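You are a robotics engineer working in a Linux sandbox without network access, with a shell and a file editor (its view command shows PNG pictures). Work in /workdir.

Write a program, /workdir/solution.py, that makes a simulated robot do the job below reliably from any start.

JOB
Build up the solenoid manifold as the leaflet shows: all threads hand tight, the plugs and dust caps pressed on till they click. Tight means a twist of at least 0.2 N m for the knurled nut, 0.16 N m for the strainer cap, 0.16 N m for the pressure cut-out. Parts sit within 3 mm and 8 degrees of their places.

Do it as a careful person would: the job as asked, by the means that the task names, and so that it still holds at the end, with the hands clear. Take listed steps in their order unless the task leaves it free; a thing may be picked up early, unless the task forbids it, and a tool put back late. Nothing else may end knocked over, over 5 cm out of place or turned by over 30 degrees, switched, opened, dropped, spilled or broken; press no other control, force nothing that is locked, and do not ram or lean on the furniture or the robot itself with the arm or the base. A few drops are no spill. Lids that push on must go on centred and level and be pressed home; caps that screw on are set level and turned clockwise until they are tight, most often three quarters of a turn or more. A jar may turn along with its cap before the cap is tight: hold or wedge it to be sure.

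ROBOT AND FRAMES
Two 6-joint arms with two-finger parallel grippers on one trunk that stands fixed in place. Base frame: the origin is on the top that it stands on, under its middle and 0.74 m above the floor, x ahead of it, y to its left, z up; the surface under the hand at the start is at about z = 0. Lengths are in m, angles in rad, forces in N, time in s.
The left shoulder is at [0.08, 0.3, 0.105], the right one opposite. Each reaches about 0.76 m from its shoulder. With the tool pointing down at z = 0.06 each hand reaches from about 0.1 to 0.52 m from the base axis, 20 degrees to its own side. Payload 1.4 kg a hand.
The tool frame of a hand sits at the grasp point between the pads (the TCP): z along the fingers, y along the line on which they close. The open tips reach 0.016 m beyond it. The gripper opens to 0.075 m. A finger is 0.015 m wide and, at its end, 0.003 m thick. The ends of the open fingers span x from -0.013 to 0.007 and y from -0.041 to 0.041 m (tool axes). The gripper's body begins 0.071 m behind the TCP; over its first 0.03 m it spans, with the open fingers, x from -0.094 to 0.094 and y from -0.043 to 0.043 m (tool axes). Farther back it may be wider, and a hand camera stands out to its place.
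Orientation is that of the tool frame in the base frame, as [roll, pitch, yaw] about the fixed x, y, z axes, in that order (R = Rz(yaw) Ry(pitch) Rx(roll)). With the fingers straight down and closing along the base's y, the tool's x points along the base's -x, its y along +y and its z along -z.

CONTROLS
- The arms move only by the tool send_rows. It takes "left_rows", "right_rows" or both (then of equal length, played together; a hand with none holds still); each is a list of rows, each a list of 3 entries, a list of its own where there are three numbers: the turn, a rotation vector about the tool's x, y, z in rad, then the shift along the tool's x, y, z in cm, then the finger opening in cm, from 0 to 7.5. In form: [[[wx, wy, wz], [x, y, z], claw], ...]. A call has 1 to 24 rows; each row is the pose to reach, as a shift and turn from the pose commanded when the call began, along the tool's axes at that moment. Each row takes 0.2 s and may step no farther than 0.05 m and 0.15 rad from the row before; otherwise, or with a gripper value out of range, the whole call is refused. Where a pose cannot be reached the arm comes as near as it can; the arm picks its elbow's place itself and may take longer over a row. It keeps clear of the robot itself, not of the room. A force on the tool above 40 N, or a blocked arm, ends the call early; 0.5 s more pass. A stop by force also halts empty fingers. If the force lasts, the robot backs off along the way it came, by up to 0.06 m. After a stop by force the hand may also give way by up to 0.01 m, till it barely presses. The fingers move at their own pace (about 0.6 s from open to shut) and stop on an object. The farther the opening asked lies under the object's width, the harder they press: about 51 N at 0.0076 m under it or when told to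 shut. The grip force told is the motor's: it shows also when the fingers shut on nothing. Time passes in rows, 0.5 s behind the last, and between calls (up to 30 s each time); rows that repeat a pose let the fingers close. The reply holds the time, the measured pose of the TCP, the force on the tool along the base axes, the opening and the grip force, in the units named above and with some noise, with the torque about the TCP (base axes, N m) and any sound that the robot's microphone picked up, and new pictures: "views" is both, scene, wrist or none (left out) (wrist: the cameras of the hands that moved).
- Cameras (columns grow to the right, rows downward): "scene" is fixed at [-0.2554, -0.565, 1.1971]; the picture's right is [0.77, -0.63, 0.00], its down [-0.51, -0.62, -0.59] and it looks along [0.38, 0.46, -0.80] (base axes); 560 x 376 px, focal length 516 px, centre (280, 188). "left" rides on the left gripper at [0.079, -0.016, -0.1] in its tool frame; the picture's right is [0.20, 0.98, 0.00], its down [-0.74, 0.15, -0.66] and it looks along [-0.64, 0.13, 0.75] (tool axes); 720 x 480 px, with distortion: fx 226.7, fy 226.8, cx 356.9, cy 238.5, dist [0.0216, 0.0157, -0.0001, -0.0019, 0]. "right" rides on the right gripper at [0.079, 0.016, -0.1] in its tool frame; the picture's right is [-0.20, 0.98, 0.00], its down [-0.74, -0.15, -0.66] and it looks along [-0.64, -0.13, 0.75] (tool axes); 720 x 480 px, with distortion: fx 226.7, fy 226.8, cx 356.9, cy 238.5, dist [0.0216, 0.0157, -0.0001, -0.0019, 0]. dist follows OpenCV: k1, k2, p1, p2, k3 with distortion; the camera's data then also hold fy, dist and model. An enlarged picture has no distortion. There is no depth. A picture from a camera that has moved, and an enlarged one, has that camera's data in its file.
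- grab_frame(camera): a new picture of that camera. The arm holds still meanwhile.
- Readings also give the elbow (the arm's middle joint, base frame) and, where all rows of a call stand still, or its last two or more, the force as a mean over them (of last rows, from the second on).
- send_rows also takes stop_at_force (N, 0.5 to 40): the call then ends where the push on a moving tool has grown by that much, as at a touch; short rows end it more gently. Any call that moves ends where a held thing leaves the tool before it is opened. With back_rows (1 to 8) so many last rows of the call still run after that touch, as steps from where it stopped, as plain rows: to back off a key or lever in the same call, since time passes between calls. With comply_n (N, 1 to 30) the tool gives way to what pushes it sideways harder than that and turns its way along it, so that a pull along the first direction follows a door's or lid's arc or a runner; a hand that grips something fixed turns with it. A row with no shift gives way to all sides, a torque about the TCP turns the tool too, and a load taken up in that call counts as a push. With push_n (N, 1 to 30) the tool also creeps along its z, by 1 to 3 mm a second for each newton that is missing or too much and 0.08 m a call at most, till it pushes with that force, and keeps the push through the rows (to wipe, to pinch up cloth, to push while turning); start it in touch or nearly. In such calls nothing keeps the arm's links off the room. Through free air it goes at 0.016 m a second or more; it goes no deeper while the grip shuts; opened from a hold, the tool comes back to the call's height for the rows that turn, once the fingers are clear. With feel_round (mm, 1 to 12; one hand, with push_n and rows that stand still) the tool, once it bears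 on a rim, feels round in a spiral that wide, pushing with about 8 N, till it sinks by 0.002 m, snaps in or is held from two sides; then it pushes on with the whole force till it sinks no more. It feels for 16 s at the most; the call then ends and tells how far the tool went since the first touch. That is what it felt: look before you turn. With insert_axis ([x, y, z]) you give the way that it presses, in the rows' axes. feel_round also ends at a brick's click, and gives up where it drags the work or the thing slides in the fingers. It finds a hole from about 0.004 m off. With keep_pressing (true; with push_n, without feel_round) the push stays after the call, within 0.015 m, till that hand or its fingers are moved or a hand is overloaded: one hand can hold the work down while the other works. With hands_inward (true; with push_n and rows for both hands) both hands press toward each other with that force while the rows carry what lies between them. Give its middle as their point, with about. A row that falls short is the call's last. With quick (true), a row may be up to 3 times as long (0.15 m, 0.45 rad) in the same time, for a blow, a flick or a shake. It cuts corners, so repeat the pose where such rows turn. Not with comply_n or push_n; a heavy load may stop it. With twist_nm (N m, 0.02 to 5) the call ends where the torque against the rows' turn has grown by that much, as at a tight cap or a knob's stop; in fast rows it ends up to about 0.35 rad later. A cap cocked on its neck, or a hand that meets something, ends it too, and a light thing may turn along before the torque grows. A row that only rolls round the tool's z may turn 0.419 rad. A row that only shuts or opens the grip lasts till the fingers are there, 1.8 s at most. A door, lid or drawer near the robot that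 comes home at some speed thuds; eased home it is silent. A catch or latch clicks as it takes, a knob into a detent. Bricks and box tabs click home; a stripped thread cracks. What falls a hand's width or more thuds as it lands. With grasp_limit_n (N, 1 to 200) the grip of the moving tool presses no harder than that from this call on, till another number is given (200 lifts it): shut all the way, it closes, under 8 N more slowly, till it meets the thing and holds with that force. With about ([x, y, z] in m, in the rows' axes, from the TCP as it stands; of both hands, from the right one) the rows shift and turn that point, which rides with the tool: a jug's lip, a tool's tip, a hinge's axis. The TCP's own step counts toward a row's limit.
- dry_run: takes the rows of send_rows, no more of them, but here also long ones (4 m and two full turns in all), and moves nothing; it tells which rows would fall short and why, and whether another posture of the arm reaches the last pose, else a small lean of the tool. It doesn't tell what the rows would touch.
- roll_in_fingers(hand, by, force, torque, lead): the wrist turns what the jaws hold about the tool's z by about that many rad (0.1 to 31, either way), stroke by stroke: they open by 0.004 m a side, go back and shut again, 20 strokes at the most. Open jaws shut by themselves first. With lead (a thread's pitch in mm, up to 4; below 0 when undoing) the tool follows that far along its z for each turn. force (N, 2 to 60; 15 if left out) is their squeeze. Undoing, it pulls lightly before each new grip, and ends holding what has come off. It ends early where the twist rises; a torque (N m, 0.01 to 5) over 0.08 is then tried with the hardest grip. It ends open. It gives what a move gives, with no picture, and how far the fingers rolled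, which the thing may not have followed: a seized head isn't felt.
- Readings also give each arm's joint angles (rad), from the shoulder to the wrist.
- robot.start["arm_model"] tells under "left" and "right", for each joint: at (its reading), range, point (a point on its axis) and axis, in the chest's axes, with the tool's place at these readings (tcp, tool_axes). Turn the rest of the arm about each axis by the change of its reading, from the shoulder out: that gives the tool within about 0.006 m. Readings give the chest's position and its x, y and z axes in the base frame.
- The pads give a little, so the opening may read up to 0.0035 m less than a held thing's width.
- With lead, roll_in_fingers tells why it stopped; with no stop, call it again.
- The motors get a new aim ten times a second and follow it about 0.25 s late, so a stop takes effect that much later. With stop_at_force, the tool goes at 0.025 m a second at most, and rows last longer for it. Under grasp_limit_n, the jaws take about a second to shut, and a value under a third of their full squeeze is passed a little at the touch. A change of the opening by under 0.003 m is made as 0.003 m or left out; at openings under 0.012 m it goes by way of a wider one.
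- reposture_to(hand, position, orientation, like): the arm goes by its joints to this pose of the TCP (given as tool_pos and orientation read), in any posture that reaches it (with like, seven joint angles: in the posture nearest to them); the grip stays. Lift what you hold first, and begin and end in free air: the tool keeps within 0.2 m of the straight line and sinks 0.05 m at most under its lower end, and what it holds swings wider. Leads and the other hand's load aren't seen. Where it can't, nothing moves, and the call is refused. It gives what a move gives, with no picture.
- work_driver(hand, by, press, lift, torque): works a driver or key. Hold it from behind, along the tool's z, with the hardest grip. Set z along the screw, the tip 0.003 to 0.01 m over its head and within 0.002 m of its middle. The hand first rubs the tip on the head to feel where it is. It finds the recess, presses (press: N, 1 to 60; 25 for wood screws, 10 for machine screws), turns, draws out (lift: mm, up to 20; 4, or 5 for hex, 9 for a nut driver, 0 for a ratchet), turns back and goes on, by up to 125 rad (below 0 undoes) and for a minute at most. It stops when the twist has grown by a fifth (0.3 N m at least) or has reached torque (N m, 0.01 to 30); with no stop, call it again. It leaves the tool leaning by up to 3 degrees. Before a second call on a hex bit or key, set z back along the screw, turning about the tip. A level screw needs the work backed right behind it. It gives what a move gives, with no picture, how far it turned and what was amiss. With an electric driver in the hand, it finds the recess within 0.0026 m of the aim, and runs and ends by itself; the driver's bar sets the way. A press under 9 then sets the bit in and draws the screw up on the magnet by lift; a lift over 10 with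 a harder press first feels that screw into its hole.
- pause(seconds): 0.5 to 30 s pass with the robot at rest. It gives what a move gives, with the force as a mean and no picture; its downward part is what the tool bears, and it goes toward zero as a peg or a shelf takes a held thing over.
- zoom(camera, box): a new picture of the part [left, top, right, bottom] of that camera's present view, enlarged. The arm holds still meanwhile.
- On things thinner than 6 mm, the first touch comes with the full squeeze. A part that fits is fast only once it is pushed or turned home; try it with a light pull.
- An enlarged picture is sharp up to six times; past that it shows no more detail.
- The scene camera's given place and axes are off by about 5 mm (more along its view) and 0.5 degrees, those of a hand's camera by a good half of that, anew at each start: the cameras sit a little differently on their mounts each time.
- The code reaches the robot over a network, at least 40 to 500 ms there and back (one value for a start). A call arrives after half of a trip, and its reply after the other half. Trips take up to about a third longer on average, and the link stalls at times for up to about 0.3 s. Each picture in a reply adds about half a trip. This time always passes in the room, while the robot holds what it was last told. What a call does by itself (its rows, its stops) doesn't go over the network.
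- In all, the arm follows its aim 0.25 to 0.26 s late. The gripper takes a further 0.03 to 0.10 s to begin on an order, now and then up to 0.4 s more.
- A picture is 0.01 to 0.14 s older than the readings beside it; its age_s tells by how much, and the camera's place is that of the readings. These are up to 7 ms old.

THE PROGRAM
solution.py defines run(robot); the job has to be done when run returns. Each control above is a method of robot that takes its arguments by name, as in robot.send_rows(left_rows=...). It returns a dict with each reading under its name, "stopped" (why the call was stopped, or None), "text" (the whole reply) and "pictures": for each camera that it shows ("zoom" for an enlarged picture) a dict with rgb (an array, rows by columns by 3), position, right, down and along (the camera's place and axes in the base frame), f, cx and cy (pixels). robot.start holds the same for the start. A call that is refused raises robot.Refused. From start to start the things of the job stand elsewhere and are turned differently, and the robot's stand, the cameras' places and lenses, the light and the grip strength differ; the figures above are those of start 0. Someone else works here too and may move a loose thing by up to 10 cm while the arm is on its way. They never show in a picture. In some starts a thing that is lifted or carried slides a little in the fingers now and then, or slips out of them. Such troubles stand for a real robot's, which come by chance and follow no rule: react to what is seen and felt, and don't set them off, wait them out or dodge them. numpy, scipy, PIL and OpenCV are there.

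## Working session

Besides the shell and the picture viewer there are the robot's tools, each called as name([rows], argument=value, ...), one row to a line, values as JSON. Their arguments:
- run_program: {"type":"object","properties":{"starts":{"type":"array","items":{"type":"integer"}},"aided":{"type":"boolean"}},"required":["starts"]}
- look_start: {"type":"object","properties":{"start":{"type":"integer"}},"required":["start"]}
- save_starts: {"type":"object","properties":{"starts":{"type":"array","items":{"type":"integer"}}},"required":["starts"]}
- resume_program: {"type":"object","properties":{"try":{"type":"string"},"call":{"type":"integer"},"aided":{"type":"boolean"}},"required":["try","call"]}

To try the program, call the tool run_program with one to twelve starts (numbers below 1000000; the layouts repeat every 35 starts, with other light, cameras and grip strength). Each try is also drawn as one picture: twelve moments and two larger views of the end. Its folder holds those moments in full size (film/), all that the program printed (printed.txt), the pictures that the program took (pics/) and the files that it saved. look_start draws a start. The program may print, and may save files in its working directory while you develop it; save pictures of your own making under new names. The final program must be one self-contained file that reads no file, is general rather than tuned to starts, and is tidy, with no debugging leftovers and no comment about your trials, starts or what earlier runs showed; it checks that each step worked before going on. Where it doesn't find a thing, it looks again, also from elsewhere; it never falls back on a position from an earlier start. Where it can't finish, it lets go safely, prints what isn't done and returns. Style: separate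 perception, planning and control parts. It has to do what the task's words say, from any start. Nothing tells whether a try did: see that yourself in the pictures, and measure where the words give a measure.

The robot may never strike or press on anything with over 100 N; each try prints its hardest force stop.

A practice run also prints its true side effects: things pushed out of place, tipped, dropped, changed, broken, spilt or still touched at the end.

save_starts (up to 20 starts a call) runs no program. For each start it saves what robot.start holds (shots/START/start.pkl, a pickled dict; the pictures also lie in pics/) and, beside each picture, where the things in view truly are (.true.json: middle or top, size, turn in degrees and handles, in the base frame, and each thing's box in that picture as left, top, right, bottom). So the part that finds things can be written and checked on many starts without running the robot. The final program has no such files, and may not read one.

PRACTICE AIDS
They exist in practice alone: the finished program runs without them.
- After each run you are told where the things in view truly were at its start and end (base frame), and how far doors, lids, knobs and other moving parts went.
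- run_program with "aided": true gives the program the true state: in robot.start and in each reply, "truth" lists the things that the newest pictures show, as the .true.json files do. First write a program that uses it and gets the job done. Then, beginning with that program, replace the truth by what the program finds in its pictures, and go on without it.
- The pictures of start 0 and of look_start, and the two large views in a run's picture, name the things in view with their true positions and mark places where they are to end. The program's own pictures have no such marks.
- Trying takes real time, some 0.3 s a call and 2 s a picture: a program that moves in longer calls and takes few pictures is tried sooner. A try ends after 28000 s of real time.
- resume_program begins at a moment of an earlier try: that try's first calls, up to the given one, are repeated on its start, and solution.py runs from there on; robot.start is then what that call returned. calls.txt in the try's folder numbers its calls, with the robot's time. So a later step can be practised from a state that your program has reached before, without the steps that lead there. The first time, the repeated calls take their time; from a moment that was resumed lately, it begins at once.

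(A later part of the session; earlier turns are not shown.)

```bash
cd /workdir; cut -c1-170 runs/021_start0/log.txt | head -230
```

```text
    fit scene manifold q0.73 n624 s0.4 | -0.6 -7.6 1.6 0.0 -0.0 3.1
    fit scene leaflet q0.97 n221 s2.3 | 6.1 29.4 9.9 -0.0 0.3 -1.1
[1 4s] send l 11  gap 75.0 g 0.2 F [1.8, 1.0, 2.4] T [0.0, 0.02, -0.05]  
    arrive [ 3. -0. -1.  4.  3. -2.] cpu 0.1
[2 7s] send r 11  gap 75.0 g 0.0 F [1.1, -0.3, 0.7] T [0.02, 0.01, -0.06]  
    arrive [-1. -0. -9. 14.  0. -4.] cpu 0.0
[3] zoom scene
    fit scene manifold q0.76 n1772 s0.4 | 0.4 0.5 -0.7 -0.0 0.1 0.2
[4 11s] send l 14 {'grasp_limit_n': 50} gap 75.0 g 0.1 F [0.6, 1.2, 0.0] T [0.07, 0.02, -0.01]  
    arrive [  1.  -5.  -0. -10.   6.   4.] cpu 0.0
[5] zoom left
    fit left fingers q0.56 n101 s1.6 | 2.7 1.5 2.1 -0.0 -0.1 0.0
    fit left manifold q0.75 n1489 s1.6 | -12.6 2.6 -1.0 1.4 -0.7 -1.8
[6 14s] send l 5 {'grasp_limit_n': 50} gap 75.0 g 0.1 F [-4.2, -3.0, -3.3] T [0.01, -0.04, 0.01]  
    arrive [-2. -6.  9. -4. -7.  3.] cpu 0.0
[7] zoom left
    fit left fingers q0.78 n146 s1.6 | 0.4 -0.4 0.2 -0.0 -0.1 0.1
    fit left manifold q0.74 n1259 s1.3 | -1.9 -1.2 -0.4 -0.4 0.1 -0.3
[8 18s] send l 13 {'grasp_limit_n': 50} gap 75.0 g 0.1 F [-0.1, 0.4, -0.2] T [0.0, 0.05, 0.04]  
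[9 21s] send l 13 {'grasp_limit_n': 50} gap 75.0 g 0.1 F [2.0, -0.9, 2.1] T [0.03, 0.09, 0.03]  
    arrive [-5.  5.  2.  1. -2.  3.] cpu 0.0
[10] zoom left
    fit left fingers q0.48 n64 s0.8 | -0.3 0.1 0.1 0.0 0.0 -0.0
    fit left manifold q0.77 n1443 s1.5 | -0.1 -3.1 -0.5 -0.6 0.2 -0.3
[11 27s] send l 20  gap 75.0 g 0.0 F [0.1, -0.3, 1.2] T [-0.02, -0.01, -0.01]  
    arrive [ 8. -8. -1.  5. -3.  2.] cpu 0.0
[12 31s] send r 18 {'grasp_limit_n': 50} gap 75.0 g 0.1 F [-2.3, -0.7, -1.5] T [-0.02, -0.03, 0.01]  
    arrive [-4. -5.  0.  6.  9. -6.] cpu 0.0
[13] zoom right
    fit right fingers q0.42 n170 s2.0 | 0.6 3.9 -0.5 0.1 0.0 0.1
    fit right manifold q0.64 n1086 s2.8 | 0.3 13.5 17.8 2.3 0.6 0.2
[14 37s] send r 22 {'grasp_limit_n': 50} gap 75.0 g 0.1 F [0.3, 0.9, 0.4] T [-0.04, 0.04, -0.01]  
    arrive [-2.  7.  2.  4. -2. 10.] cpu 0.0
[15] zoom right
    fit right fingers q0.38 n160 s4.4 | -4.5 -3.5 -0.7 -0.1 -0.1 0.0
    fit right manifold q0.69 n1278 s2.8 | -7.1 -8.5 -6.7 -0.4 0.7 -0.1
== search {} ['mesh strainer', 'red dust cap', 'blue dust cap', 'strainer cap', 'pressure cut-out', 'seal ring', 'seal ring', 'seal ring', 'blue coil', 'green coil', 'red
[16 43s] send r 20  gap 75.0 g 0.0 F [1.8, -1.4, 0.9] T [0.03, -0.03, 0.02]  
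    arrive [ 4.  6. -9. -1. -3. -4.] cpu 0.0
[17] zoom scene
[18] zoom scene
[19] zoom scene
[20] zoom scene
[21] zoom scene
[22] zoom scene
[23] zoom scene
[24] zoom scene
[25] zoom scene
[26] zoom scene
    cand 26 [285. 636.] strainer cap up [0. 0. 1.] m598 q0.95 sh0.54 cpu 0.1
[27] zoom scene
    cand 27 [378. 492.] seal ring up [0. 0. 1.] m325 q0.95 sh1.00 cpu 0.1
[28] zoom scene
    cand 28 [327. 429.] seal ring up [0. 0. 1.] m320 q0.95 sh1.00 cpu 0.1
[29] zoom scene
    cand 29 [528. 438.] mesh strainer up [0. 0. 1.] m286 q0.95 sh1.00 cpu 0.3
[30] zoom scene
    cand 30 [483. 291.] red coil up [0. 0. 1.] m2349 q0.90 sh1.00 cpu 0.2
[31] zoom scene
    cand 31 [465. 306.] seal ring up [1. 0. 0.] m37 q0.37 sh1.00 cpu 0.1
[32] zoom scene
    cand 32 [501. 405.] mesh strainer up [0. 0. 1.] m290 q0.94 sh1.00 cpu 0.0
[33] zoom scene
    cand 33 [453. 249.] red coil up [0. 0. 1.] m2241 q0.89 sh1.00 cpu 0.2
[34] zoom scene
    cand 34 [252. 240.] green coil up [0. 0. 1.] m1756 q0.85 sh1.00 cpu 0.1
[35] zoom scene
    cand 35 [195. 237.] blue coil up [0. 0. 1.] m1990 q0.83 sh1.00 cpu 0.2
[36] zoom scene
    cand 36 [243.  99.] coil plug up [1. 0. 0.] m733 q0.90 sh1.00 cpu 0.2
[37] zoom scene
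    cand 37 [456.  30.] knurled nut up [0. 0. 1.] m557 q0.88 sh1.00 cpu 0.1
[38] zoom scene
    cand 38 [ 306. -117.] coil plug up [1. 0. 0.] m542 q0.71 sh0.88 cpu 0.3
[39] zoom scene
    cand 39 [459.  93.] red dust cap up [0. 0. 1.] m375 q0.84 sh1.00 cpu 0.2
[40] zoom scene
    cand 40 [ 87. 135.] knurled nut up [0. 0. 1.] m539 q0.87 sh1.00 cpu 0.1
[41] zoom scene
    cand 41 [252. 282.] green coil up [0. 0. 1.] m1937 q0.88 sh1.00 cpu 0.1
[42] zoom scene
    cand 42 [147.  39.] knurled nut up [0. 0. 1.] m531 q0.87 sh1.00 cpu 0.1
[43] zoom scene
    cand 43 [189. 273.] blue coil up [0. 0. 1.] m2272 q0.87 sh1.00 cpu 0.2
[44] zoom scene
    cand 44 [363.  51.] coil plug up [1. 0. 0.] m212 q0.87 sh0.73 cpu 0.2
[45] zoom scene
    cand 45 [213. 279.] blue coil up [0. 0. 1.] m1143 q0.77 sh1.00 cpu 0.4
[46] zoom scene
    cand 46 [222. 168.] seal ring up [0. 0. 1.] m304 q0.94 sh1.00 cpu 0.3
[47] zoom scene
    cand 47 [258. -63.] mesh strainer up [1. 0. 0.] m-43 q0.65 sh0.64 cpu 0.2
[48] zoom scene
    cand 48 [330. 222.] seal ring up [1. 0. 0.] m31 q0.92 sh0.91 cpu 0.1
[49] zoom scene
    cand 49 [324. 150.] seal ring up [1. 0. 0.] m31 q0.92 sh0.88 cpu 0.1
[50] zoom scene
    cand 50 [288. -72.] mesh strainer up [1. 0. 0.] m39 q0.61 sh1.00 cpu 0.1
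[51] zoom scene
    cand 51 [177. -87.] coil plug up [1. 0. 0.] m611 q0.91 sh0.84 cpu 0.2
[52] zoom scene
    cand 52 [ 222. -294.] pressure cut-out up [1. 0. 0.] m655 q0.88 sh0.98 cpu 0.2
[53] zoom scene
    cand 53 [  -9. -108.] blue dust cap up [0. 0. 1.] m354 q0.82 sh1.00 cpu 0.2
[54] zoom scene
    cand 54 [ 480. -375.] mesh strainer up [1. 0. 0.] m218 q0.91 sh0.43 cpu 0.2
[55] zoom scene
    cand 55 [ 246. -312.] strainer cap up [1. 0. 0.] m76 q0.56 sh0.46 cpu 0.1
    fit scene red coil q0.83 n359 s0.2 | 2.8 1.7 -3.1 0.2 -0.2 4.3
    fit scene blue coil q0.83 n540 s0.2 | 0.1 2.8 -2.2 0.2 0.0 6.3
    fit scene green coil q0.89 n351 s0.2 | -0.2 0.4 -1.7 0.2 -0.1 -5.9
    fit scene coil plug q0.75 n296 s0.1 | 0.6 -1.0 1.6 0.1 0.2 -0.8
    fit scene pressure cut-out q0.64 n287 s0.0 | -0.8 -1.3 0.2 -0.1 -0.1 -2.3
    fit scene coil plug q0.84 n252 s0.4 | 1.2 -1.5 2.2 -0.3 -0.3 -8.2
    fit scene strainer cap q0.97 n76 s0.1 | 1.0 2.6 -2.8 0.2 0.1 -0.0
    fit scene knurled nut q0.67 n166 s2.4 | -6.6 -6.1 10.8 0.5 -0.8 0.0
    fit scene coil plug q0.18 n241 s0.0 | -3.0 0.3 0.1 0.0 0.0 2.0
    fit scene knurled nut q0.80 n180 s0.4 | -1.2 -2.0 4.5 0.4 -0.1 -0.0
    fit scene knurled nut q0.84 n183 s1.7 | -3.4 -4.3 9.6 0.6 -0.4 -0.0
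    fit scene red dust cap q0.99 n79 s0.1 | -0.5 0.3 -0.1 0.1 -0.2 0.0
    fit scene blue dust cap q0.97 n110 s0.5 | -1.7 -2.7 6.2 0.3 -0.1 -0.0
    fit scene seal ring q0.94 n108 s0.0 | -0.7 -1.2 0.7 -0.0 -0.0 0.0
    fit scene seal ring q0.91 n114 s0.0 | -0.4 -0.4 -0.4 0.0 0.0 -0.0
    fit scene seal ring q0.86 n116 s0.0 | -0.3 -0.1 0.5 0.1 -0.1 -0.1
    fit scene mesh strainer q0.87 n174 s0.4 | -0.3 0.2 -1.2 0.5 -0.3 -0.0
    fit scene coil plug q0.72 n209 s0.1 | -0.7 -1.3 0.3 0.1 -0.2 3.2
== searched; missing []
#### prepared 43s cpu 14
## prepared 43s missing []
[56] zoom scene
  plan mesh strainer cpu 0.1 l(0.502 0.407) t-7 o9 c1.3 | l(0.346 0.314) t-7 o4 c1.1
== inspect mesh strainer [502.9 407.7  24. ] 43s
[57 66s] send l 10 {'grasp_limit_n': 50} gap 75.0 g 0.0 F [-2.5, 0.2, -2.3] T [-0.01, -0.05, -0.03]  
    arrive [ -3. -16.  21.  -7.  -5.   1.] cpu 0.0
[58] zoom left
    cand 58 [503. 408.] mesh strainer up [0. 0. 1.] m301 q0.92 sh1.00 cpu 0.0
    fit left mesh strainer q0.75 n442 s0.1 | 0.2 -0.0 -0.9 -0.1 0.0 -0.1
  plan red dust cap cpu 0.2 l(0.459 0.096) t-6 o9 c1.3 | l(0.408 0.307) t-7 o4 c0.8
== inspect red dust cap [459.4  95.2   8. ] 66s
[59 71s] send l 15 {'grasp_limit_n': 50} gap 75.0 g 0.0 F [5.7, -2.8, 2.9] T [0.04, 0.06, 0.02]  
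    arrive [ 0. -6.  4. -2.  5.  9.] cpu 0.1
[60] zoom left
    cand 60 [459.  95.] red dust cap up [0. 0. 1.] m416 q0.87 sh1.00 cpu 0.1
    fit left red dust cap q0.81 n184 s0.8 | 0.4 -0.8 -0.7 -0.8 -0.1 -0.0
    fit left knurled nut q0.55 n278 s2.9 | -0.8 3.9 2.3 -0.5 0.1 -0.1
  plan blue dust cap cpu 0.2 l(-0.009 -0.106) t-6 o9 c1.2 | l(0.374 0.014) t-7 o4 c0.8
== inspect blue dust cap [  -9.8 -106.8    8. ] 71s
[61 76s] send l 17 {'grasp_limit_n': 50} gap 75.0 g 0.1 F [-1.6, -0.8, 0.5] T [0.02, 0.03, -0.05]  
    arrive [ -9.  12. -18.  14.  -8.  -9.] cpu 0.1
[62] zoom left
    cand 62 [ -10. -107.] blue dust cap up [0. 0. 1.] m408 q0.87 sh1.00 cpu 0.1
    fit left blue dust cap q0.80 n178 s1.6 | 1.0 3.1 3.6 -0.9 0.5 0.0
  plan strainer cap cpu 0.0 l(0.275 0.642) t0 o9 c1.1 | l(0.347 0.315) t0 o4 c0.9 s2.7
== inspect strainer cap [275.1 641.8  13.5] 76s
[63 83s] send l 18 {'grasp_limit_n': 50} gap 75.0 g 0.1 F [1.8, -1.1, 0.7] T [0.0, -0.05, 0.05]  
[64 87s] send l 18 {'grasp_limit_n': 50} gap 75.0 g 0.0 F [0.4, 0.5, 1.2] T [-0.04, 0.02, 0.0]  
    arrive [ 3. -9.  9. -7.  0.  2.] cpu 1.9
[65] zoom left
    cand 65 [275. 642.] strainer cap up [0. 0. 1.] m1167 q0.95 sh1.00 cpu 0.1
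    fit left strainer cap q0.74 n420 s0.3 | 0.2 1.3 -0.9 0.4 -0.2 -0.0
  plan pressure cut-out cpu 0.8 r(0.218 -0.297) t0 o9 c1.1 | r(0.388 -0.253) t0 o9 c0.3 | r(0.382 -0.257) t-44 o9 c0.9 | r(0.245 -0.360) t45 o9 c0.9 | r(0.248 -0.354) t-7
== inspect pressure cut-out [ 227.1 -299.4   13.4] 87s
[66 91s] send l 7  gap 75.0 g 0.0 F [1.3, 0.6, 2.3] T [0.01, 0.01, 0.01]  
    arrive [ -3.   8. -11.   8.   2.  -4.] cpu 0.0
[67 93s] send r 9 {'grasp_limit_n': 50} gap 75.0 g 0.2 F [1.3, -0.3, 0.8] T [0.01, 0.03, 0.01]  
    arrive [-7.  8. -6.  2.  3. -7.] cpu 0.0
[68] zoom right
    cand 68 [ 227. -299.] pressure cut-out up [1. 0. 0.] m830 q0.89 sh1.00 cpu 0.1
    fit right pressure cut-out q0.56 n530 s0.1 | -1.3 -0.5 0.9 -0.1 -0.3 -1.9
  plan seal ring cpu 1.0 
== inspect seal ring [221.4 168.4   4. ] 93s
[69 97s] send r 9  gap 75.0 g 0.1 F [0.8, 0.1, -0.4] T [-0.03, 0.0, -0.06]  
    arrive [-4. -8. 18. -8. -4. -2.] cpu 0.0
[70 100s] send l 12 {'grasp_limit_n': 50} gap 75.0 g 0.1 F [0.0, 0.9, 2.5] T [0.03, 0.0, -0.09]  
    arrive [-14.   1.  -4.  -0.   6.  -9.] cpu 0.0
[71] zoom left
    cand 71 [221. 168.] seal ring up [0. 0. 1.] m324 q0.94 sh1.00 cpu 0.1
    fit left seal ring q0.78 n237 s0.2 | 0.4 -0.4 0.0 0.3 0.2 0.3
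    fit left coil plug q0.00 n0 s0.0 | 0.0 0.0 0.0 0.0 0.0 0.0
    presence coil plug 0.00
  plan seal ring cpu 0.5 l(0.328 0.430) t6 o9 c1.7 | l(0.329 0.166) t7 o4 c2.6
== inspect seal ring [328.5 429.    4. ] 100s
[72 105s] send l 11 {'grasp_limit_n': 50} gap 75.0 g 0.0 F [-1.6, 0.3, -1.3] T [-0.04, 0.01, -0.04]  
    arrive [-0. -4. -2. 11. -6. -7.] cpu 0.1
[73] zoom left
    cand 73 [328. 429.] seal ring up [0. 0. 1.] m293 q0.91 sh1.00 cpu 0.1
    fit left seal ring q0.72 n251 s0.3 | 0.1 0.2 -0.6 -0.4 -0.2 -0.1
  plan seal ring cpu 0.4 l(0.378 0.496) t0 o9 c1.1 | l(0.322 0.096) t0 o4 c2.4
== inspect seal ring [377.6 495.8   4. ] 105s
[74 107s] send l 5 {'grasp_limit_n': 50} gap 75.0 g 0.1 F [-1.4, -1.3, 0.0] T [-0.03, 0.02, 0.0]  
    arrive [ -1.  -7.   5.   3.  -1. -10.] cpu 0.0
[75] zoom left
    cand 75 [378. 496.] seal ring up [0. 0. 1.] m295 q0.93 sh1.00 cpu 0.1
    fit left seal ring q0.73 n245 s0.3 | -0.1 -0.1 -0.6 -0.2 -0.4 -0.0
  plan blue coil cpu 0.0 l(0.191 0.246) t0 o9 c1.0 | l(0.338 0.239) t0 o4 c0.8
== inspect blue coil [174.9 244.2  20. ] 107s
[76 113s] send l 23 {'grasp_limit_n': 50} gap 75.0 g 0.0 F [0.6, 0.1, 0.9] T [0.0, 0.05, 0.04]  
    arrive [-4. -1. -5.  2. -0. -0.] cpu 0.2
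[77] zoom left
    cand 77 [175. 244.] blue coil up [0. 0. 1.] m1576 q0.80 sh1.00 cpu 0.1
    fit left blue coil q0.79 n1051 s0.5 | -0.1 1.7 -0.4 -0.1 -0.6 6.3
    fit left green coil q0.53 n178 s0.6 | -0.7 -0.3 1.0 -0.2 0.2 -0.5
  plan green coil cpu 0.0 l(0.251 0.248) t-6 o5 c1.7 | l(0.329 0.168) t-7 o4 c0.9
== inspect green coil [252.4 263.1  20.1] 113s
[78 119s] send l 18 {'grasp_limit_n': 50} gap 75.0 g 0.1 F [1.0, 1.1, 1.2] T [0.01, 0.08, 0.02]  
    arrive [ 0.  2. -5.  3. -0.  9.] cpu 0.1
[79] zoom left
    cand 79 [252. 263.] green coil up [0. 0. 1.] m1585 q0.80 sh1.00 cpu 0.1
    fit left green coil q0.82 n1055 s0.6 | -2.0 0.6 -1.2 0.2 0.0 -6.0
  plan red coil cpu 0.0 l(0.453 0.256) t-6 o3 c2.0 | l(0.321 0.096) t-7 o4 c0.9
== inspect red coil [451.8 271.8  20. ] 119s
[80 122s] send l 10 {'grasp_limit_n': 50} gap 75.0 g 0.1 F [-2.7, 0.0, -0.8] T [0.03, -0.03, -0.01]  
    arrive [-0. -1. -6.  8. -1. -4.] cpu 0.3
[81] zoom left
    cand 81 [452. 272.] red coil up [0. 0. 1.] m1612 q0.80 sh1.00 cpu 0.1
    fit left red coil q0.80 n1084 s0.0 | 0.0 -0.0 -0.0 0.0 -0.0 0.0
  plan knurled nut cpu 0.1 l(0.458 0.031) t0 o9 c1.4 | l(0.338 0.239) t0 o4 c1.0 s2.7
== inspect knurled nut [457.5  31.    8. ] 122s
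[82 127s] send l 13 {'grasp_limit_n': 50} gap 75.0 g 0.1 F [-5.9, 2.3, -2.1] T [-0.01, 0.0, -0.06]  
[83 130s] send l 12 {'grasp_limit_n': 50} gap 75.0 g 0.1 F [-1.5, 1.9, -0.7] T [0.01, 0.05, -0.02]  
    arrive [-3. -4.  1. -2. -4. -7.] cpu 0.1
[84] zoom left
    cand 84 [458.  31.] knurled nut up [0. 0. 1.] m565 q0.88 sh1.00 cpu 0.1
    fit left knurled nut q0.70 n388 s1.9 | -0.4 -1.5 3.0 0.5 -0.3 -0.1
    fit left red dust cap q0.74 n100 s3.4 | -1.7 -1.5 -1.5 0.9 -0.2 0.1
  plan knurled nut cpu 0.1 l(0.146 0.041) t-6 o9 c1.1 | l(0.329 0.167) t-7 o4 c1.0 s2.7
== inspect knurled nut [146.3  40.    8. ] 130s
[85 136s] send l 23 {'grasp_limit_n': 50} gap 75.0 g 0.1 F [1.4, -2.1, 0.1] T [0.0, 0.05, 0.04]  
    arrive [-2.  0. -2.  6.  4. 11.] cpu 0.1
[86] zoom left
```

run_program(starts=[1,2,3,4,5,6,7,8,9,10,11,12], aided=true)

```text
start 1: the program ran to its end; ended at 195 s after 120 calls; force stops 0; side effects: none; picture: runs/022_start1/film.png
truly, at the start (base frame, m): seal ring middle [0.477, 0.228, 0.004], turned -22.0 degrees; valve coil middle [0.575, 0.507, 0.02], turned -57.0 degrees; seal ring middle [0.236, 0.226, 0.004], turned 49.0 degrees; valve coil middle [0.142, 0.558, 0.02], turned 123.0 degrees; seal ring middle [0.376, 0.484, 0.004], turned -51.0 degrees; valve coil middle [0.275, 0.318, 0.02], turned 66.0 degrees; mesh strainer middle [0.305, 0.449, 0.024], turned 103.0 degrees; knurled nut middle [0.178, -0.14, 0.008], turned -155.0 degrees; coil plug middle [0.316, -0.234, 0.013], turned -144.0 degrees; coil plug middle [0.142, -0.005, 0.013], turned -18.0 degrees; knurled nut middle [0.376, -0.401, 0.008], turned -133.0 degrees; coil plug middle [0.314, -0.302, 0.013], turned -42.0 degrees; strainer cap middle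 [0.423, 0.404, 0.014], turned -5.0 degrees; pressure cut-out middle [0.235, 0.019, 0.013], turned -163.0 degrees; dust cap middle [0.4, -0.187, 0.008], turned 125.0 degrees; plug holder middle [0.261, -0.215, 0.011], turned -99.0 degrees
truly, at the end (base frame, m): seal ring middle [0.477, 0.228, 0.004], turned -22.0 degrees; valve coil middle [0.575, 0.507, 0.02], turned -57.0 degrees; seal ring middle [0.236, 0.226, 0.004], turned 49.0 degrees; valve coil middle [0.142, 0.558, 0.02], turned 123.0 degrees; seal ring middle [0.376, 0.484, 0.004], turned -51.0 degrees; valve coil middle [0.275, 0.318, 0.02], turned 66.0 degrees; mesh strainer middle [0.305, 0.449, 0.024], turned 103.0 degrees; knurled nut middle [0.178, -0.14, 0.008], turned -155.0 degrees; coil plug middle [0.316, -0.234, 0.013], turned -144.0 degrees; coil plug middle [0.142, -0.005, 0.013], turned -18.0 degrees; knurled nut middle [0.376, -0.401, 0.008], turned -133.0 degrees; coil plug middle [0.314, -0.302, 0.013], turned -42.0 degrees; strainer cap middle [0.423, 0.404, 0.014], turned -5.0 degrees; pressure cut-out middle [0.235, 0.019, 0.013], turned -163.0 degrees; dust cap middle [0.4, -0.187, 0.008], turned 125.0 degrees; plug holder middle [0.261, -0.215, 0.011], turned -99.0 degrees
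prepared 90s missing []
inspected; missing ['blue dust cap', 'knurled nut']
end 195s cpu 39

start 2: the program ran to its end; ended at 155 s after 102 calls; force stops 0; side effects: none; picture: runs/022_start2/film.png
truly, at the start (base frame, m): seal ring middle [0.233, 0.61, 0.004], turned -48.0 degrees; valve coil middle [0.295, 0.448, 0.02], turned 114.0 degrees; seal ring middle [0.558, 0.517, 0.004], turned 151.0 degrees; valve coil middle [0.15, 0.525, 0.02], turned 3.0 degrees; seal ring middle [0.328, 0.585, 0.004], turned -102.0 degrees; valve coil middle [0.2, 0.368, 0.02], turned -135.0 degrees; mesh strainer middle [0.611, 0.567, 0.024], turned 114.0 degrees; knurled nut middle [0.14, -0.125, 0.008], turned -72.0 degrees; coil plug middle [0.269, 0.009, 0.013], turned -157.0 degrees; knurled nut middle [0.227, 0.178, 0.008], turned 137.0 degrees; coil plug middle [0.245, -0.174, 0.013], turned 155.0 degrees; knurled nut middle [0.407, -0.074, 0.008], turned 119.0 degrees; coil plug middle [0.405, -0.248, 0.013], turned -47.0 degrees; strainer cap middle [0.293, 0.314, 0.014], turned 75.0 degrees; pressure cut-out middle [0.231, 0.248, 0.013], turned -81.0 degrees; dust cap middle [0.59, -0.128, 0.008], turned -147.0 degrees
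truly, at the end (base frame, m): seal ring middle [0.233, 0.61, 0.004], turned -48.0 degrees; valve coil middle [0.295, 0.448, 0.02], turned 114.0 degrees; seal ring middle [0.558, 0.517, 0.004], turned 151.0 degrees; valve coil middle [0.15, 0.525, 0.02], turned 3.0 degrees; seal ring middle [0.328, 0.585, 0.004], turned -102.0 degrees; valve coil middle [0.2, 0.368, 0.02], turned -135.0 degrees; mesh strainer middle [0.611, 0.567, 0.024], turned 114.0 degrees; knurled nut middle [0.14, -0.125, 0.008], turned -72.0 degrees; coil plug middle [0.269, 0.009, 0.013], turned -157.0 degrees; knurled nut middle [0.227, 0.178, 0.008], turned 137.0 degrees; coil plug middle [0.245, -0.174, 0.013], turned 155.0 degrees; knurled nut middle [0.407, -0.074, 0.008], turned 119.0 degrees; coil plug middle [0.405, -0.248, 0.013], turned -47.0 degrees; strainer cap middle [0.293, 0.314, 0.014], turned 75.0 degrees; pressure cut-out middle [0.231, 0.248, 0.013], turned -81.0 degrees; dust cap middle [0.59, -0.128, 0.008], turned -147.0 degrees
prepared 50s missing []
inspected; missing []
end 154s cpu 34

start 3: the program ran to its end; ended at 253 s after 138 calls; force stops 0; side effects: none; picture: runs/022_start3/film.png
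truly, at the start (base frame, m): seal ring middle [0.274, 0.461, 0.004], turned -28.0 degrees; valve coil middle [0.202, 0.47, 0.02], turned 125.0 degrees; seal ring middle [0.315, 0.598, 0.004], turned -174.0 degrees; valve coil middle [0.393, 0.547, 0.02], turned -90.0 degrees; seal ring middle [0.575, 0.459, 0.004], turned -145.0 degrees; valve coil middle [0.356, 0.686, 0.02], turned -19.0 degrees; mesh strainer middle [0.121, 0.547, 0.024], turned 9.0 degrees; knurled nut middle [0.345, -0.172, 0.008], turned 38.0 degrees; coil plug middle [0.367, -0.096, 0.013], turned -11.0 degrees; coil plug middle [0.227, 0.123, 0.013], turned 161.0 degrees; knurled nut middle [0.287, -0.289, 0.008], turned -98.0 degrees; coil plug middle [0.154, -0.197, 0.013], turned 166.0 degrees; strainer cap middle [0.203, 0.263, 0.014], turned -29.0 degrees; pressure cut-out middle [0.215, -0.055, 0.013], turned -76.0 degrees; dust cap middle [0.055, -0.087, 0.008], turned 156.0 degrees; dust cap middle [0.143, -0.157, 0.008], turned 84.0 degrees
truly, at the end (base frame, m): seal ring middle [0.274, 0.461, 0.004], turned -28.0 degrees; valve coil middle [0.202, 0.47, 0.02], turned 125.0 degrees; seal ring middle [0.315, 0.598, 0.004], turned -174.0 degrees; valve coil middle [0.393, 0.547, 0.02], turned -90.0 degrees; seal ring middle [0.575, 0.459, 0.004], turned -145.0 degrees; valve coil middle [0.356, 0.686, 0.02], turned -19.0 degrees; mesh strainer middle [0.121, 0.547, 0.024], turned 9.0 degrees; coil plug middle [0.367, -0.096, 0.013], turned -11.0 degrees; knurled nut middle [0.194, 0.192, 0.008], turned 52.0 degrees; coil plug middle [0.227, 0.123, 0.013], turned 161.0 degrees; coil plug middle [0.154, -0.197, 0.013], turned 166.0 degrees; strainer cap middle [0.203, 0.263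, 0.014], turned -29.0 degrees; dust cap middle [0.055, -0.087, 0.008], turned 156.0 degrees; dust cap middle [0.143, -0.157, 0.008], turned 84.0 degrees; plug holder middle [0.29, -0.103, 0.011], turned -95.0 degrees
prepared 108s missing []
inspected; missing ['seal ring']
end 253s cpu 48

start 4: the program ran to its end; ended at 207 s after 108 calls; force stops 0; side effects: none; picture: runs/022_start4/film.png
truly, at the start (base frame, m): seal ring middle [0.491, 0.527, 0.004], turned 35.0 degrees; valve coil middle [0.263, 0.741, 0.02], turned -72.0 degrees; seal ring middle [0.207, 0.478, 0.004], turned -25.0 degrees; valve coil middle [0.431, 0.687, 0.02], turned 119.0 degrees; seal ring middle [0.42, 0.591, 0.004], turned 10.0 degrees; valve coil middle [0.072, 0.478, 0.02], turned -85.0 degrees; mesh strainer middle [0.26, 0.37, 0.024], turned 167.0 degrees; knurled nut middle [0.447, 0.018, 0.008], turned 71.0 degrees; coil plug middle [0.177, 0.312, 0.013], turned -143.0 degrees; knurled nut middle [0.243, 0.279, 0.008], turned 163.0 degrees; coil plug middle [0.479, -0.024, 0.013], turned 126.0 degrees; knurled nut middle [0.567, -0.104, 0.008], turned -160.0 degrees; coil plug middle [0.166, -0.052, 0.013], turned 106.0 degrees; strainer cap middle [0.196, 0.388, 0.014], turned 44.0 degrees; pressure cut-out middle [0.375, -0.083, 0.013], turned -10.0 degrees; dust cap middle [0.265, 0.203, 0.008], turned -118.0 degrees
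truly, at the end (base frame, m): seal ring middle [0.491, 0.527, 0.004], turned 35.0 degrees; valve coil middle [0.263, 0.741, 0.02], turned -72.0 degrees; seal ring middle [0.207, 0.478, 0.004], turned -25.0 degrees; valve coil middle [0.431, 0.687, 0.02], turned 119.0 degrees; seal ring middle [0.42, 0.591, 0.004], turned 10.0 degrees; valve coil middle [0.072, 0.478, 0.02], turned -85.0 degrees; mesh strainer middle [0.26, 0.37, 0.024], turned 167.0 degrees; knurled nut middle [0.447, 0.018, 0.008], turned 71.0 degrees; coil plug middle [0.177, 0.312, 0.013], turned -143.0 degrees; knurled nut middle [0.243, 0.279, 0.008], turned 163.0 degrees; coil plug middle [0.479, -0.024, 0.013], turned 126.0 degrees; knurled nut middle [0.567, -0.104, 0.008], turned -160.0 degrees; coil plug middle [0.166, -0.052, 0.013], turned 106.0 degrees; strainer cap middle [0.196, 0.388, 0.014], turned 44.0 degrees; pressure cut-out middle [0.375, -0.083, 0.013], turned -10.0 degrees; dust cap middle [0.464, 0.227, 0.008], turned -146.0 degrees
prepared 90s missing []
inspected; missing []
end 207s cpu 37

start 5: the program ran to its end; ended at 217 s after 156 calls; force stops 0; side effects: none; picture: runs/022_start5/film.png
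truly, at the start (base frame, m): seal ring middle [0.501, 0.482, 0.004], turned 78.0 degrees; valve coil middle [0.263, 0.527, 0.02], turned 118.0 degrees; seal ring middle [0.336, 0.503, 0.004], turned 175.0 degrees; valve coil middle [0.398, 0.629, 0.02], turned 5.0 degrees; seal ring middle [0.318, 0.597, 0.004], turned 1.0 degrees; valve coil middle [0.321, 0.688, 0.02], turned -8.0 degrees; mesh strainer middle [0.104, 0.594, 0.024], turned -123.0 degrees; knurled nut middle [0.37, -0.024, 0.008], turned -16.0 degrees; coil plug middle [0.201, 0.201, 0.013], turned -109.0 degrees; knurled nut middle [0.083, -0.064, 0.008], turned 171.0 degrees; coil plug middle [0.413, -0.136, 0.013], turned 31.0 degrees; knurled nut middle [0.251, -0.214, 0.008], turned -148.0 degrees; coil plug middle [0.339, -0.149, 0.013], turned 9.0 degrees; strainer cap middle [0.412, 0.516, 0.014], turned -177.0 degrees; pressure cut-out middle [0.278, 0.232, 0.013], turned -112.0 degrees; dust cap middle [0.104, 0.129, 0.008], turned -176.0 degrees
truly, at the end (base frame, m): seal ring middle [0.501, 0.482, 0.004], turned 78.0 degrees; valve coil middle [0.263, 0.527, 0.02], turned 118.0 degrees; seal ring middle [0.336, 0.503, 0.004], turned 175.0 degrees; valve coil middle [0.398, 0.629, 0.02], turned 5.0 degrees; seal ring middle [0.318, 0.597, 0.004], turned 1.0 degrees; valve coil middle [0.321, 0.688, 0.02], turned -8.0 degrees; mesh strainer middle [0.104, 0.594, 0.024], turned -123.0 degrees; knurled nut middle [0.37, -0.024, 0.008], turned -16.0 degrees; coil plug middle [0.201, 0.201, 0.013], turned -109.0 degrees; knurled nut middle [0.083, -0.064, 0.008], turned 171.0 degrees; coil plug middle [0.413, -0.136, 0.013], turned 31.0 degrees; knurled nut middle [0.251, -0.214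, 0.008], turned -148.0 degrees; coil plug middle [0.339, -0.149, 0.013], turned 9.0 degrees; strainer cap middle [0.412, 0.516, 0.014], turned -177.0 degrees; pressure cut-out middle [0.278, 0.232, 0.013], turned -112.0 degrees; dust cap middle [0.104, 0.129, 0.008], turned -176.0 degrees
prepared 132s missing []
inspected; missing []
end 217s cpu 40

start 6: the program ran to its end; ended at 209 s after 128 calls; force stops 0; side effects: none; picture: runs/022_start6/film.png
truly, at the start (base frame, m): seal ring middle [0.285, 0.167, 0.004], turned 24.0 degrees; valve coil middle [0.311, 0.08, 0.02], turned 132.0 degrees; seal ring middle [0.062, 0.144, 0.004], turned -170.0 degrees; valve coil middle [0.173, -0.181, 0.02], turned 0.0 degrees; seal ring middle [0.204, 0.211, 0.004], turned -93.0 degrees; valve coil middle [0.184, -0.014, 0.02], turned 112.0 degrees; mesh strainer middle [0.232, -0.136, 0.024], turned -41.0 degrees; knurled nut middle [0.426, -0.458, 0.008], turned 26.0 degrees; coil plug middle [0.395, -0.695, 0.013], turned 70.0 degrees; knurled nut middle [0.272, -0.418, 0.008], turned 45.0 degrees; coil plug middle [0.268, -0.556, 0.013], turned 101.0 degrees; knurled nut middle [0.168, -0.4, 0.008], turned 99.0 degrees; coil plug middle [0.519, -0.449, 0.013], turned -81.0 degrees; strainer cap middle [0.168, 0.119, 0.014], turned 51.0 degrees; pressure cut-out middle [0.261, -0.29, 0.013], turned 151.0 degrees; dust cap middle [0.561, -0.516, 0.008], turned -62.0 degrees
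truly, at the end (base frame, m): seal ring middle [0.285, 0.167, 0.004], turned 24.0 degrees; valve coil middle [0.311, 0.08, 0.02], turned 132.0 degrees; seal ring middle [0.062, 0.144, 0.004], turned -170.0 degrees; valve coil middle [0.173, -0.181, 0.02], turned 0.0 degrees; seal ring middle [0.204, 0.211, 0.004], turned -93.0 degrees; valve coil middle [0.184, -0.014, 0.02], turned 112.0 degrees; mesh strainer middle [0.232, -0.136, 0.024], turned -41.0 degrees; knurled nut middle [0.426, -0.458, 0.008], turned 26.0 degrees; coil plug middle [0.395, -0.695, 0.013], turned 70.0 degrees; knurled nut middle [0.272, -0.418, 0.008], turned 45.0 degrees; coil plug middle [0.268, -0.556, 0.013], turned 101.0 degrees; knurled nut middle [0.168, -0.4, 0.008], turned 99.0 degrees; coil plug middle [0.519, -0.449, 0.013], turned -81.0 degrees; strainer cap middle [0.168, 0.119, 0.014], turned 51.0 degrees; pressure cut-out middle [0.261, -0.29, 0.013], turned 151.0 degrees; dust cap middle [0.561, -0.516, 0.008], turned -62.0 degrees
prepared 92s missing []
inspected; missing []
end 209s cpu 40

start 7: the program ran to its end; ended at 200 s after 115 calls; force stops 0; side effects: none; picture: runs/022_start7/film.png
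truly, at the start (base frame, m): seal ring middle [0.104, 0.0, 0.004], turned -85.0 degrees; valve coil middle [0.063, -0.133, 0.02], turned -33.0 degrees; valve coil middle [0.224, 0.316, 0.02], turned -169.0 degrees; seal ring middle [0.161, -0.012, 0.004], turned -9.0 degrees; valve coil middle [0.234, 0.215, 0.02], turned 106.0 degrees; mesh strainer middle [0.229, 0.11, 0.024], turned 137.0 degrees; knurled nut middle [0.291, -0.522, 0.008], turned 103.0 degrees; coil plug middle [0.231, -0.338, 0.013], turned -107.0 degrees; knurled nut middle [0.511, -0.527, 0.008], turned 128.0 degrees; coil plug middle [0.285, -0.445, 0.013], turned -20.0 degrees; knurled nut middle [0.146, -0.286, 0.008], turned -26.0 degrees; coil plug middle [0.454, -0.26, 0.013], turned -128.0 degrees; strainer cap middle [0.11, 0.197, 0.014], turned -178.0 degrees; pressure cut-out middle [0.429, -0.43, 0.013], turned 11.0 degrees; dust cap middle [0.236, -0.228, 0.008], turned 7.0 degrees; dust cap middle [0.228, -0.548, 0.008], turned -12.0 degrees
truly, at the end (base frame, m): valve coil middle [0.063, -0.133, 0.02], turned -33.0 degrees; seal ring middle [0.228, -0.046, 0.004], turned 147.0 degrees; valve coil middle [0.224, 0.316, 0.02], turned -169.0 degrees; valve coil middle [0.234, 0.215, 0.02], turned 106.0 degrees; mesh strainer middle [0.229, 0.11, 0.024], turned 137.0 degrees; knurled nut middle [0.291, -0.522, 0.008], turned 103.0 degrees; coil plug middle [0.231, -0.338, 0.013], turned -107.0 degrees; knurled nut middle [0.511, -0.527, 0.008], turned 128.0 degrees; coil plug middle [0.285, -0.445, 0.013], turned -20.0 degrees; knurled nut middle [0.146, -0.286, 0.008], turned -26.0 degrees; coil plug middle [0.454, -0.26, 0.013], turned -128.0 degrees; strainer cap middle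 [0.11, 0.197, 0.014], turned -178.0 degrees; pressure cut-out middle [0.429, -0.43, 0.013], turned 11.0 degrees; dust cap middle [0.236, -0.228, 0.008], turned 7.0 degrees; dust cap middle [0.228, -0.548, 0.008], turned -12.0 degrees; plug holder middle [0.348, -0.457, 0.011], turned -82.0 degrees
prepared 87s missing []
inspected; missing []
end 200s cpu 45

start 8: the program ran to its end; ended at 199 s after 135 calls; force stops 0; side effects: none; picture: runs/022_start8/film.png
truly, at the start (base frame, m): seal ring middle [0.313, 0.324, 0.004], turned 5.0 degrees; valve coil middle [0.236, 0.032, 0.02], turned 149.0 degrees; seal ring middle [0.126, 0.159, 0.004], turned -172.0 degrees; valve coil middle [0.399, 0.198, 0.02], turned -169.0 degrees; seal ring middle [0.205, 0.103, 0.004], turned 122.0 degrees; valve coil middle [0.307, 0.184, 0.02], turned 72.0 degrees; knurled nut middle [0.239, -0.07, 0.008], turned -127.0 degrees; coil plug middle [0.402, -0.261, 0.021], turned 62.0 degrees; knurled nut middle [0.221, -0.446, 0.008], turned 28.0 degrees; coil plug middle [0.454, -0.505, 0.013], turned 135.0 degrees; knurled nut middle [0.591, -0.374, 0.008], turned 80.0 degrees; coil plug middle [0.278, -0.296, 0.013], turned 51.0 degrees; strainer cap middle [0.435, 0.286, 0.014], turned -136.0 degrees; pressure cut-out middle [0.237, -0.218, 0.013], turned 106.0 degrees; dust cap middle [0.448, -0.279, 0.008], turned -12.0 degrees; dust cap middle [0.266, -0.35, 0.008], turned 179.0 degrees
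truly, at the end (base frame, m): seal ring middle [0.313, 0.324, 0.004], turned 5.0 degrees; valve coil middle [0.236, 0.032, 0.02], turned 149.0 degrees; valve coil middle [0.399, 0.198, 0.02], turned -169.0 degrees; valve coil middle [0.307, 0.184, 0.02], turned 72.0 degrees; mesh strainer middle [0.577, 0.206, 0.024], turned 163.0 degrees; knurled nut middle [0.239, -0.07, 0.008], turned -127.0 degrees; coil plug middle [0.402, -0.261, 0.021], turned 62.0 degrees; knurled nut middle [0.221, -0.446, 0.008], turned 28.0 degrees; coil plug middle [0.454, -0.505, 0.013], turned 135.0 degrees; knurled nut middle [0.591, -0.374, 0.008], turned 80.0 degrees; coil plug middle [0.278, -0.296, 0.013], turned 51.0 degrees; strainer cap middle [0.435, 0.286, 0.014], turned -136.0 degrees; pressure cut-out middle [0.237, -0.218, 0.013], turned 106.0 degrees; dust cap middle [0.448, -0.279, 0.008], turned -12.0 degrees; dust cap middle [0.266, -0.35, 0.008], turned 179.0 degrees; plug holder middle [0.359, -0.375, 0.011], turned -89.0 degrees
prepared 85s missing []
inspected; missing []
end 199s cpu 45

start 9: the program ran to its end; ended at 196 s after 118 calls; force stops 0; side effects: none; picture: runs/022_start9/film.png
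truly, at the start (base frame, m): seal ring middle [0.24, -0.157, 0.004], turned 64.0 degrees; valve coil middle [0.089, 0.049, 0.02], turned 34.0 degrees; seal ring middle [0.248, 0.354, 0.004], turned 99.0 degrees; valve coil middle [0.295, 0.251, 0.02], turned 180.0 degrees; seal ring middle [0.329, 0.174, 0.004], turned 176.0 degrees; valve coil middle [0.181, 0.383, 0.02], turned 16.0 degrees; mesh strainer middle [0.473, -0.045, 0.024], turned 168.0 degrees; knurled nut middle [0.631, -0.333, 0.008], turned -147.0 degrees; coil plug middle [0.521, -0.278, 0.013], turned 96.0 degrees; knurled nut middle [0.333, -0.415, 0.008], turned -174.0 degrees; coil plug middle [0.368, -0.238, 0.021], turned -78.0 degrees; knurled nut middle [0.379, -0.515, 0.008], turned -160.0 degrees; coil plug middle [0.25, -0.04, 0.013], turned 86.0 degrees; strainer cap middle [0.066, 0.131, 0.014], turned 83.0 degrees; pressure cut-out middle [0.263, -0.311, 0.013], turned 68.0 degrees; dust cap middle [0.221, -0.019, 0.008], turned 27.0 degrees
truly, at the end (base frame, m): seal ring middle [0.24, -0.157, 0.004], turned 64.0 degrees; valve coil middle [0.089, 0.049, 0.02], turned 34.0 degrees; seal ring middle [0.248, 0.354, 0.004], turned 99.0 degrees; valve coil middle [0.295, 0.251, 0.02], turned 180.0 degrees; seal ring middle [0.329, 0.174, 0.004], turned 176.0 degrees; valve coil middle [0.181, 0.383, 0.02], turned 16.0 degrees; mesh strainer middle [0.473, -0.045, 0.024], turned 168.0 degrees; knurled nut middle [0.631, -0.333, 0.008], turned -147.0 degrees; coil plug middle [0.521, -0.278, 0.013], turned 96.0 degrees; knurled nut middle [0.333, -0.415, 0.008], turned -174.0 degrees; coil plug middle [0.368, -0.238, 0.021], turned -78.0 degrees; knurled nut middle [0.379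, -0.515, 0.008], turned -160.0 degrees; coil plug middle [0.25, -0.04, 0.013], turned 86.0 degrees; strainer cap middle [0.066, 0.131, 0.014], turned 83.0 degrees; pressure cut-out middle [0.263, -0.311, 0.013], turned 68.0 degrees; dust cap middle [0.221, -0.019, 0.008], turned 27.0 degrees
prepared 64s missing []
inspected; missing []
end 196s cpu 39

start 10: the program ran to its end; ended at 148 s after 109 calls; force stops 0; side effects: none; picture: runs/022_start10/film.png
truly, at the start (base frame, m): seal ring middle [0.397, 0.295, 0.004], turned -165.0 degrees; valve coil middle [0.485, 0.367, 0.02], turned -4.0 degrees; seal ring middle [0.314, 0.254, 0.004], turned -101.0 degrees; valve coil middle [0.223, 0.258, 0.02], turned -29.0 degrees; seal ring middle [0.503, 0.246, 0.004], turned -137.0 degrees; valve coil middle [0.223, 0.381, 0.02], turned 77.0 degrees; mesh strainer middle [0.156, 0.008, 0.024], turned -102.0 degrees; knurled nut middle [0.481, -0.414, 0.008], turned 118.0 degrees; coil plug middle [0.33, -0.431, 0.013], turned -44.0 degrees; knurled nut middle [0.234, -0.212, 0.008], turned -8.0 degrees; coil plug middle [0.301, -0.194, 0.013], turned 149.0 degrees; knurled nut middle [0.164, -0.206, 0.008], turned -127.0 degrees; coil plug middle [0.26, -0.418, 0.013], turned 77.0 degrees; strainer cap middle [0.236, -0.016, 0.014], turned 106.0 degrees; pressure cut-out middle [0.233, -0.12, 0.013], turned 51.0 degrees; dust cap middle [0.609, -0.428, 0.008], turned 58.0 degrees
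truly, at the end (base frame, m): seal ring middle [0.397, 0.295, 0.004], turned -165.0 degrees; valve coil middle [0.467, 0.42, 0.02], turned -6.0 degrees; seal ring middle [0.314, 0.254, 0.004], turned -101.0 degrees; valve coil middle [0.223, 0.258, 0.02], turned -29.0 degrees; seal ring middle [0.503, 0.246, 0.004], turned -137.0 degrees; valve coil middle [0.223, 0.381, 0.02], turned 77.0 degrees; mesh strainer middle [0.156, 0.008, 0.024], turned -102.0 degrees; knurled nut middle [0.481, -0.414, 0.008], turned 118.0 degrees; coil plug middle [0.33, -0.431, 0.013], turned -44.0 degrees; knurled nut middle [0.234, -0.212, 0.008], turned -8.0 degrees; coil plug middle [0.301, -0.194, 0.013], turned 149.0 degrees; knurled nut middle [0.164, -0.206, 0.008], turned -127.0 degrees; coil plug middle [0.26, -0.418, 0.013], turned 77.0 degrees; strainer cap middle [0.236, -0.016, 0.014], turned 106.0 degrees; pressure cut-out middle [0.233, -0.12, 0.013], turned 51.0 degrees; dust cap middle [0.609, -0.428, 0.008], turned 58.0 degrees
prepared 54s missing []
inspected; missing ['blue coil']
end 148s cpu 34

start 11: the program ran to its end; ended at 185 s after 106 calls; force stops 0; side effects: none; picture: runs/022_start11/film.png
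truly, at the start (base frame, m): seal ring middle [0.293, 0.129, 0.004], turned -33.0 degrees; valve coil middle [0.307, 0.32, 0.02], turned 58.0 degrees; seal ring middle [0.543, 0.54, 0.004], turned -162.0 degrees; valve coil middle [0.334, 0.675, 0.02], turned -95.0 degrees; seal ring middle [0.549, 0.388, 0.004], turned -58.0 degrees; valve coil middle [0.331, 0.481, 0.02], turned -164.0 degrees; mesh strainer middle [0.638, 0.517, 0.024], turned -7.0 degrees; knurled nut middle [0.366, -0.231, 0.008], turned -115.0 degrees; coil plug middle [0.459, 0.04, 0.013], turned 52.0 degrees; knurled nut middle [0.26, 0.053, 0.008], turned 136.0 degrees; coil plug middle [0.283, 0.062, 0.013], turned -155.0 degrees; knurled nut middle [0.226, 0.132, 0.008], turned -158.0 degrees; coil plug middle [0.415, -0.11, 0.013], turned -92.0 degrees; strainer cap middle [0.46, 0.699, 0.014], turned -171.0 degrees; pressure cut-out middle [0.491, 0.226, 0.013], turned -65.0 degrees; dust cap middle [0.213, -0.139, 0.008], turned 60.0 degrees
truly, at the end (base frame, m): seal ring middle [0.293, 0.129, 0.004], turned -33.0 degrees; valve coil middle [0.307, 0.32, 0.02], turned 58.0 degrees; seal ring middle [0.543, 0.54, 0.004], turned -162.0 degrees; valve coil middle [0.334, 0.675, 0.02], turned -95.0 degrees; seal ring middle [0.549, 0.388, 0.004], turned -58.0 degrees; valve coil middle [0.331, 0.481, 0.02], turned -164.0 degrees; mesh strainer middle [0.638, 0.517, 0.024], turned -7.0 degrees; knurled nut middle [0.366, -0.231, 0.008], turned -115.0 degrees; coil plug middle [0.459, 0.04, 0.013], turned 52.0 degrees; knurled nut middle [0.26, 0.053, 0.008], turned 136.0 degrees; coil plug middle [0.283, 0.062, 0.013], turned -155.0 degrees; knurled nut middle [0.226, 0.132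, 0.008], turned -158.0 degrees; coil plug middle [0.415, -0.11, 0.013], turned -92.0 degrees; strainer cap middle [0.46, 0.699, 0.014], turned -171.0 degrees; pressure cut-out middle [0.491, 0.226, 0.013], turned -65.0 degrees; dust cap middle [0.213, -0.139, 0.008], turned 60.0 degrees
prepared 67s missing []
inspected; missing []
end 185s cpu 38

start 12: the program ran to its end; ended at 142 s after 105 calls; force stops 0; side effects: none; picture: runs/022_start12/film.png
truly, at the start (base frame, m): valve coil middle [0.33, 0.618, 0.02], turned 86.0 degrees; seal ring middle [0.436, 0.681, 0.004], turned 26.0 degrees; valve coil middle [0.558, 0.521, 0.02], turned 139.0 degrees; seal ring middle [0.537, 0.631, 0.004], turned -39.0 degrees; valve coil middle [0.134, 0.488, 0.02], turned -29.0 degrees; mesh strainer middle [0.495, 0.735, 0.024], turned -66.0 degrees; knurled nut middle [0.336, 0.312, 0.008], turned -129.0 degrees; coil plug middle [0.193, 0.258, 0.013], turned -40.0 degrees; knurled nut middle [0.43, -0.047, 0.008], turned 168.0 degrees; coil plug middle [0.464, 0.064, 0.013], turned -1.0 degrees; knurled nut middle [0.49, -0.115, 0.008], turned 3.0 degrees; coil plug middle [0.174, 0.024, 0.013], turned 58.0 degrees; strainer cap middle [0.239, 0.44, 0.014], turned 108.0 degrees; pressure cut-out middle [0.158, -0.155, 0.013], turned -78.0 degrees; dust cap middle [0.251, 0.17, 0.008], turned 140.0 degrees; dust cap middle [0.217, -0.068, 0.008], turned 36.0 degrees
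truly, at the end (base frame, m): seal ring middle [0.336, 0.709, 0.004], turned 24.0 degrees; valve coil middle [0.33, 0.618, 0.02], turned 86.0 degrees; seal ring middle [0.436, 0.681, 0.004], turned 26.0 degrees; valve coil middle [0.558, 0.521, 0.02], turned 139.0 degrees; seal ring middle [0.537, 0.631, 0.004], turned -39.0 degrees; valve coil middle [0.134, 0.488, 0.02], turned -29.0 degrees; mesh strainer middle [0.495, 0.735, 0.024], turned -66.0 degrees; knurled nut middle [0.336, 0.312, 0.008], turned -129.0 degrees; coil plug middle [0.193, 0.258, 0.013], turned -40.0 degrees; knurled nut middle [0.43, -0.047, 0.008], turned 168.0 degrees; coil plug middle [0.464, 0.064, 0.013], turned -1.0 degrees; knurled nut middle [0.49, -0.115, 0.008], turned 3.0 degrees; coil plug middle [0.174, 0.024, 0.013], turned 58.0 degrees; strainer cap middle [0.239, 0.44, 0.014], turned 108.0 degrees; pressure cut-out middle [0.158, -0.155, 0.013], turned -78.0 degrees; dust cap middle [0.251, 0.17, 0.008], turned 140.0 degrees
prepared 52s missing []
inspected; missing ['mesh strainer']
end 142s cpu 36
```

```bash
df -h /workdir | tail -1; du -sh /workdir/runs
```

```text
/dev/vda        252G  3.0G   79G   4% /
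1.3G	/workdir/runs
```

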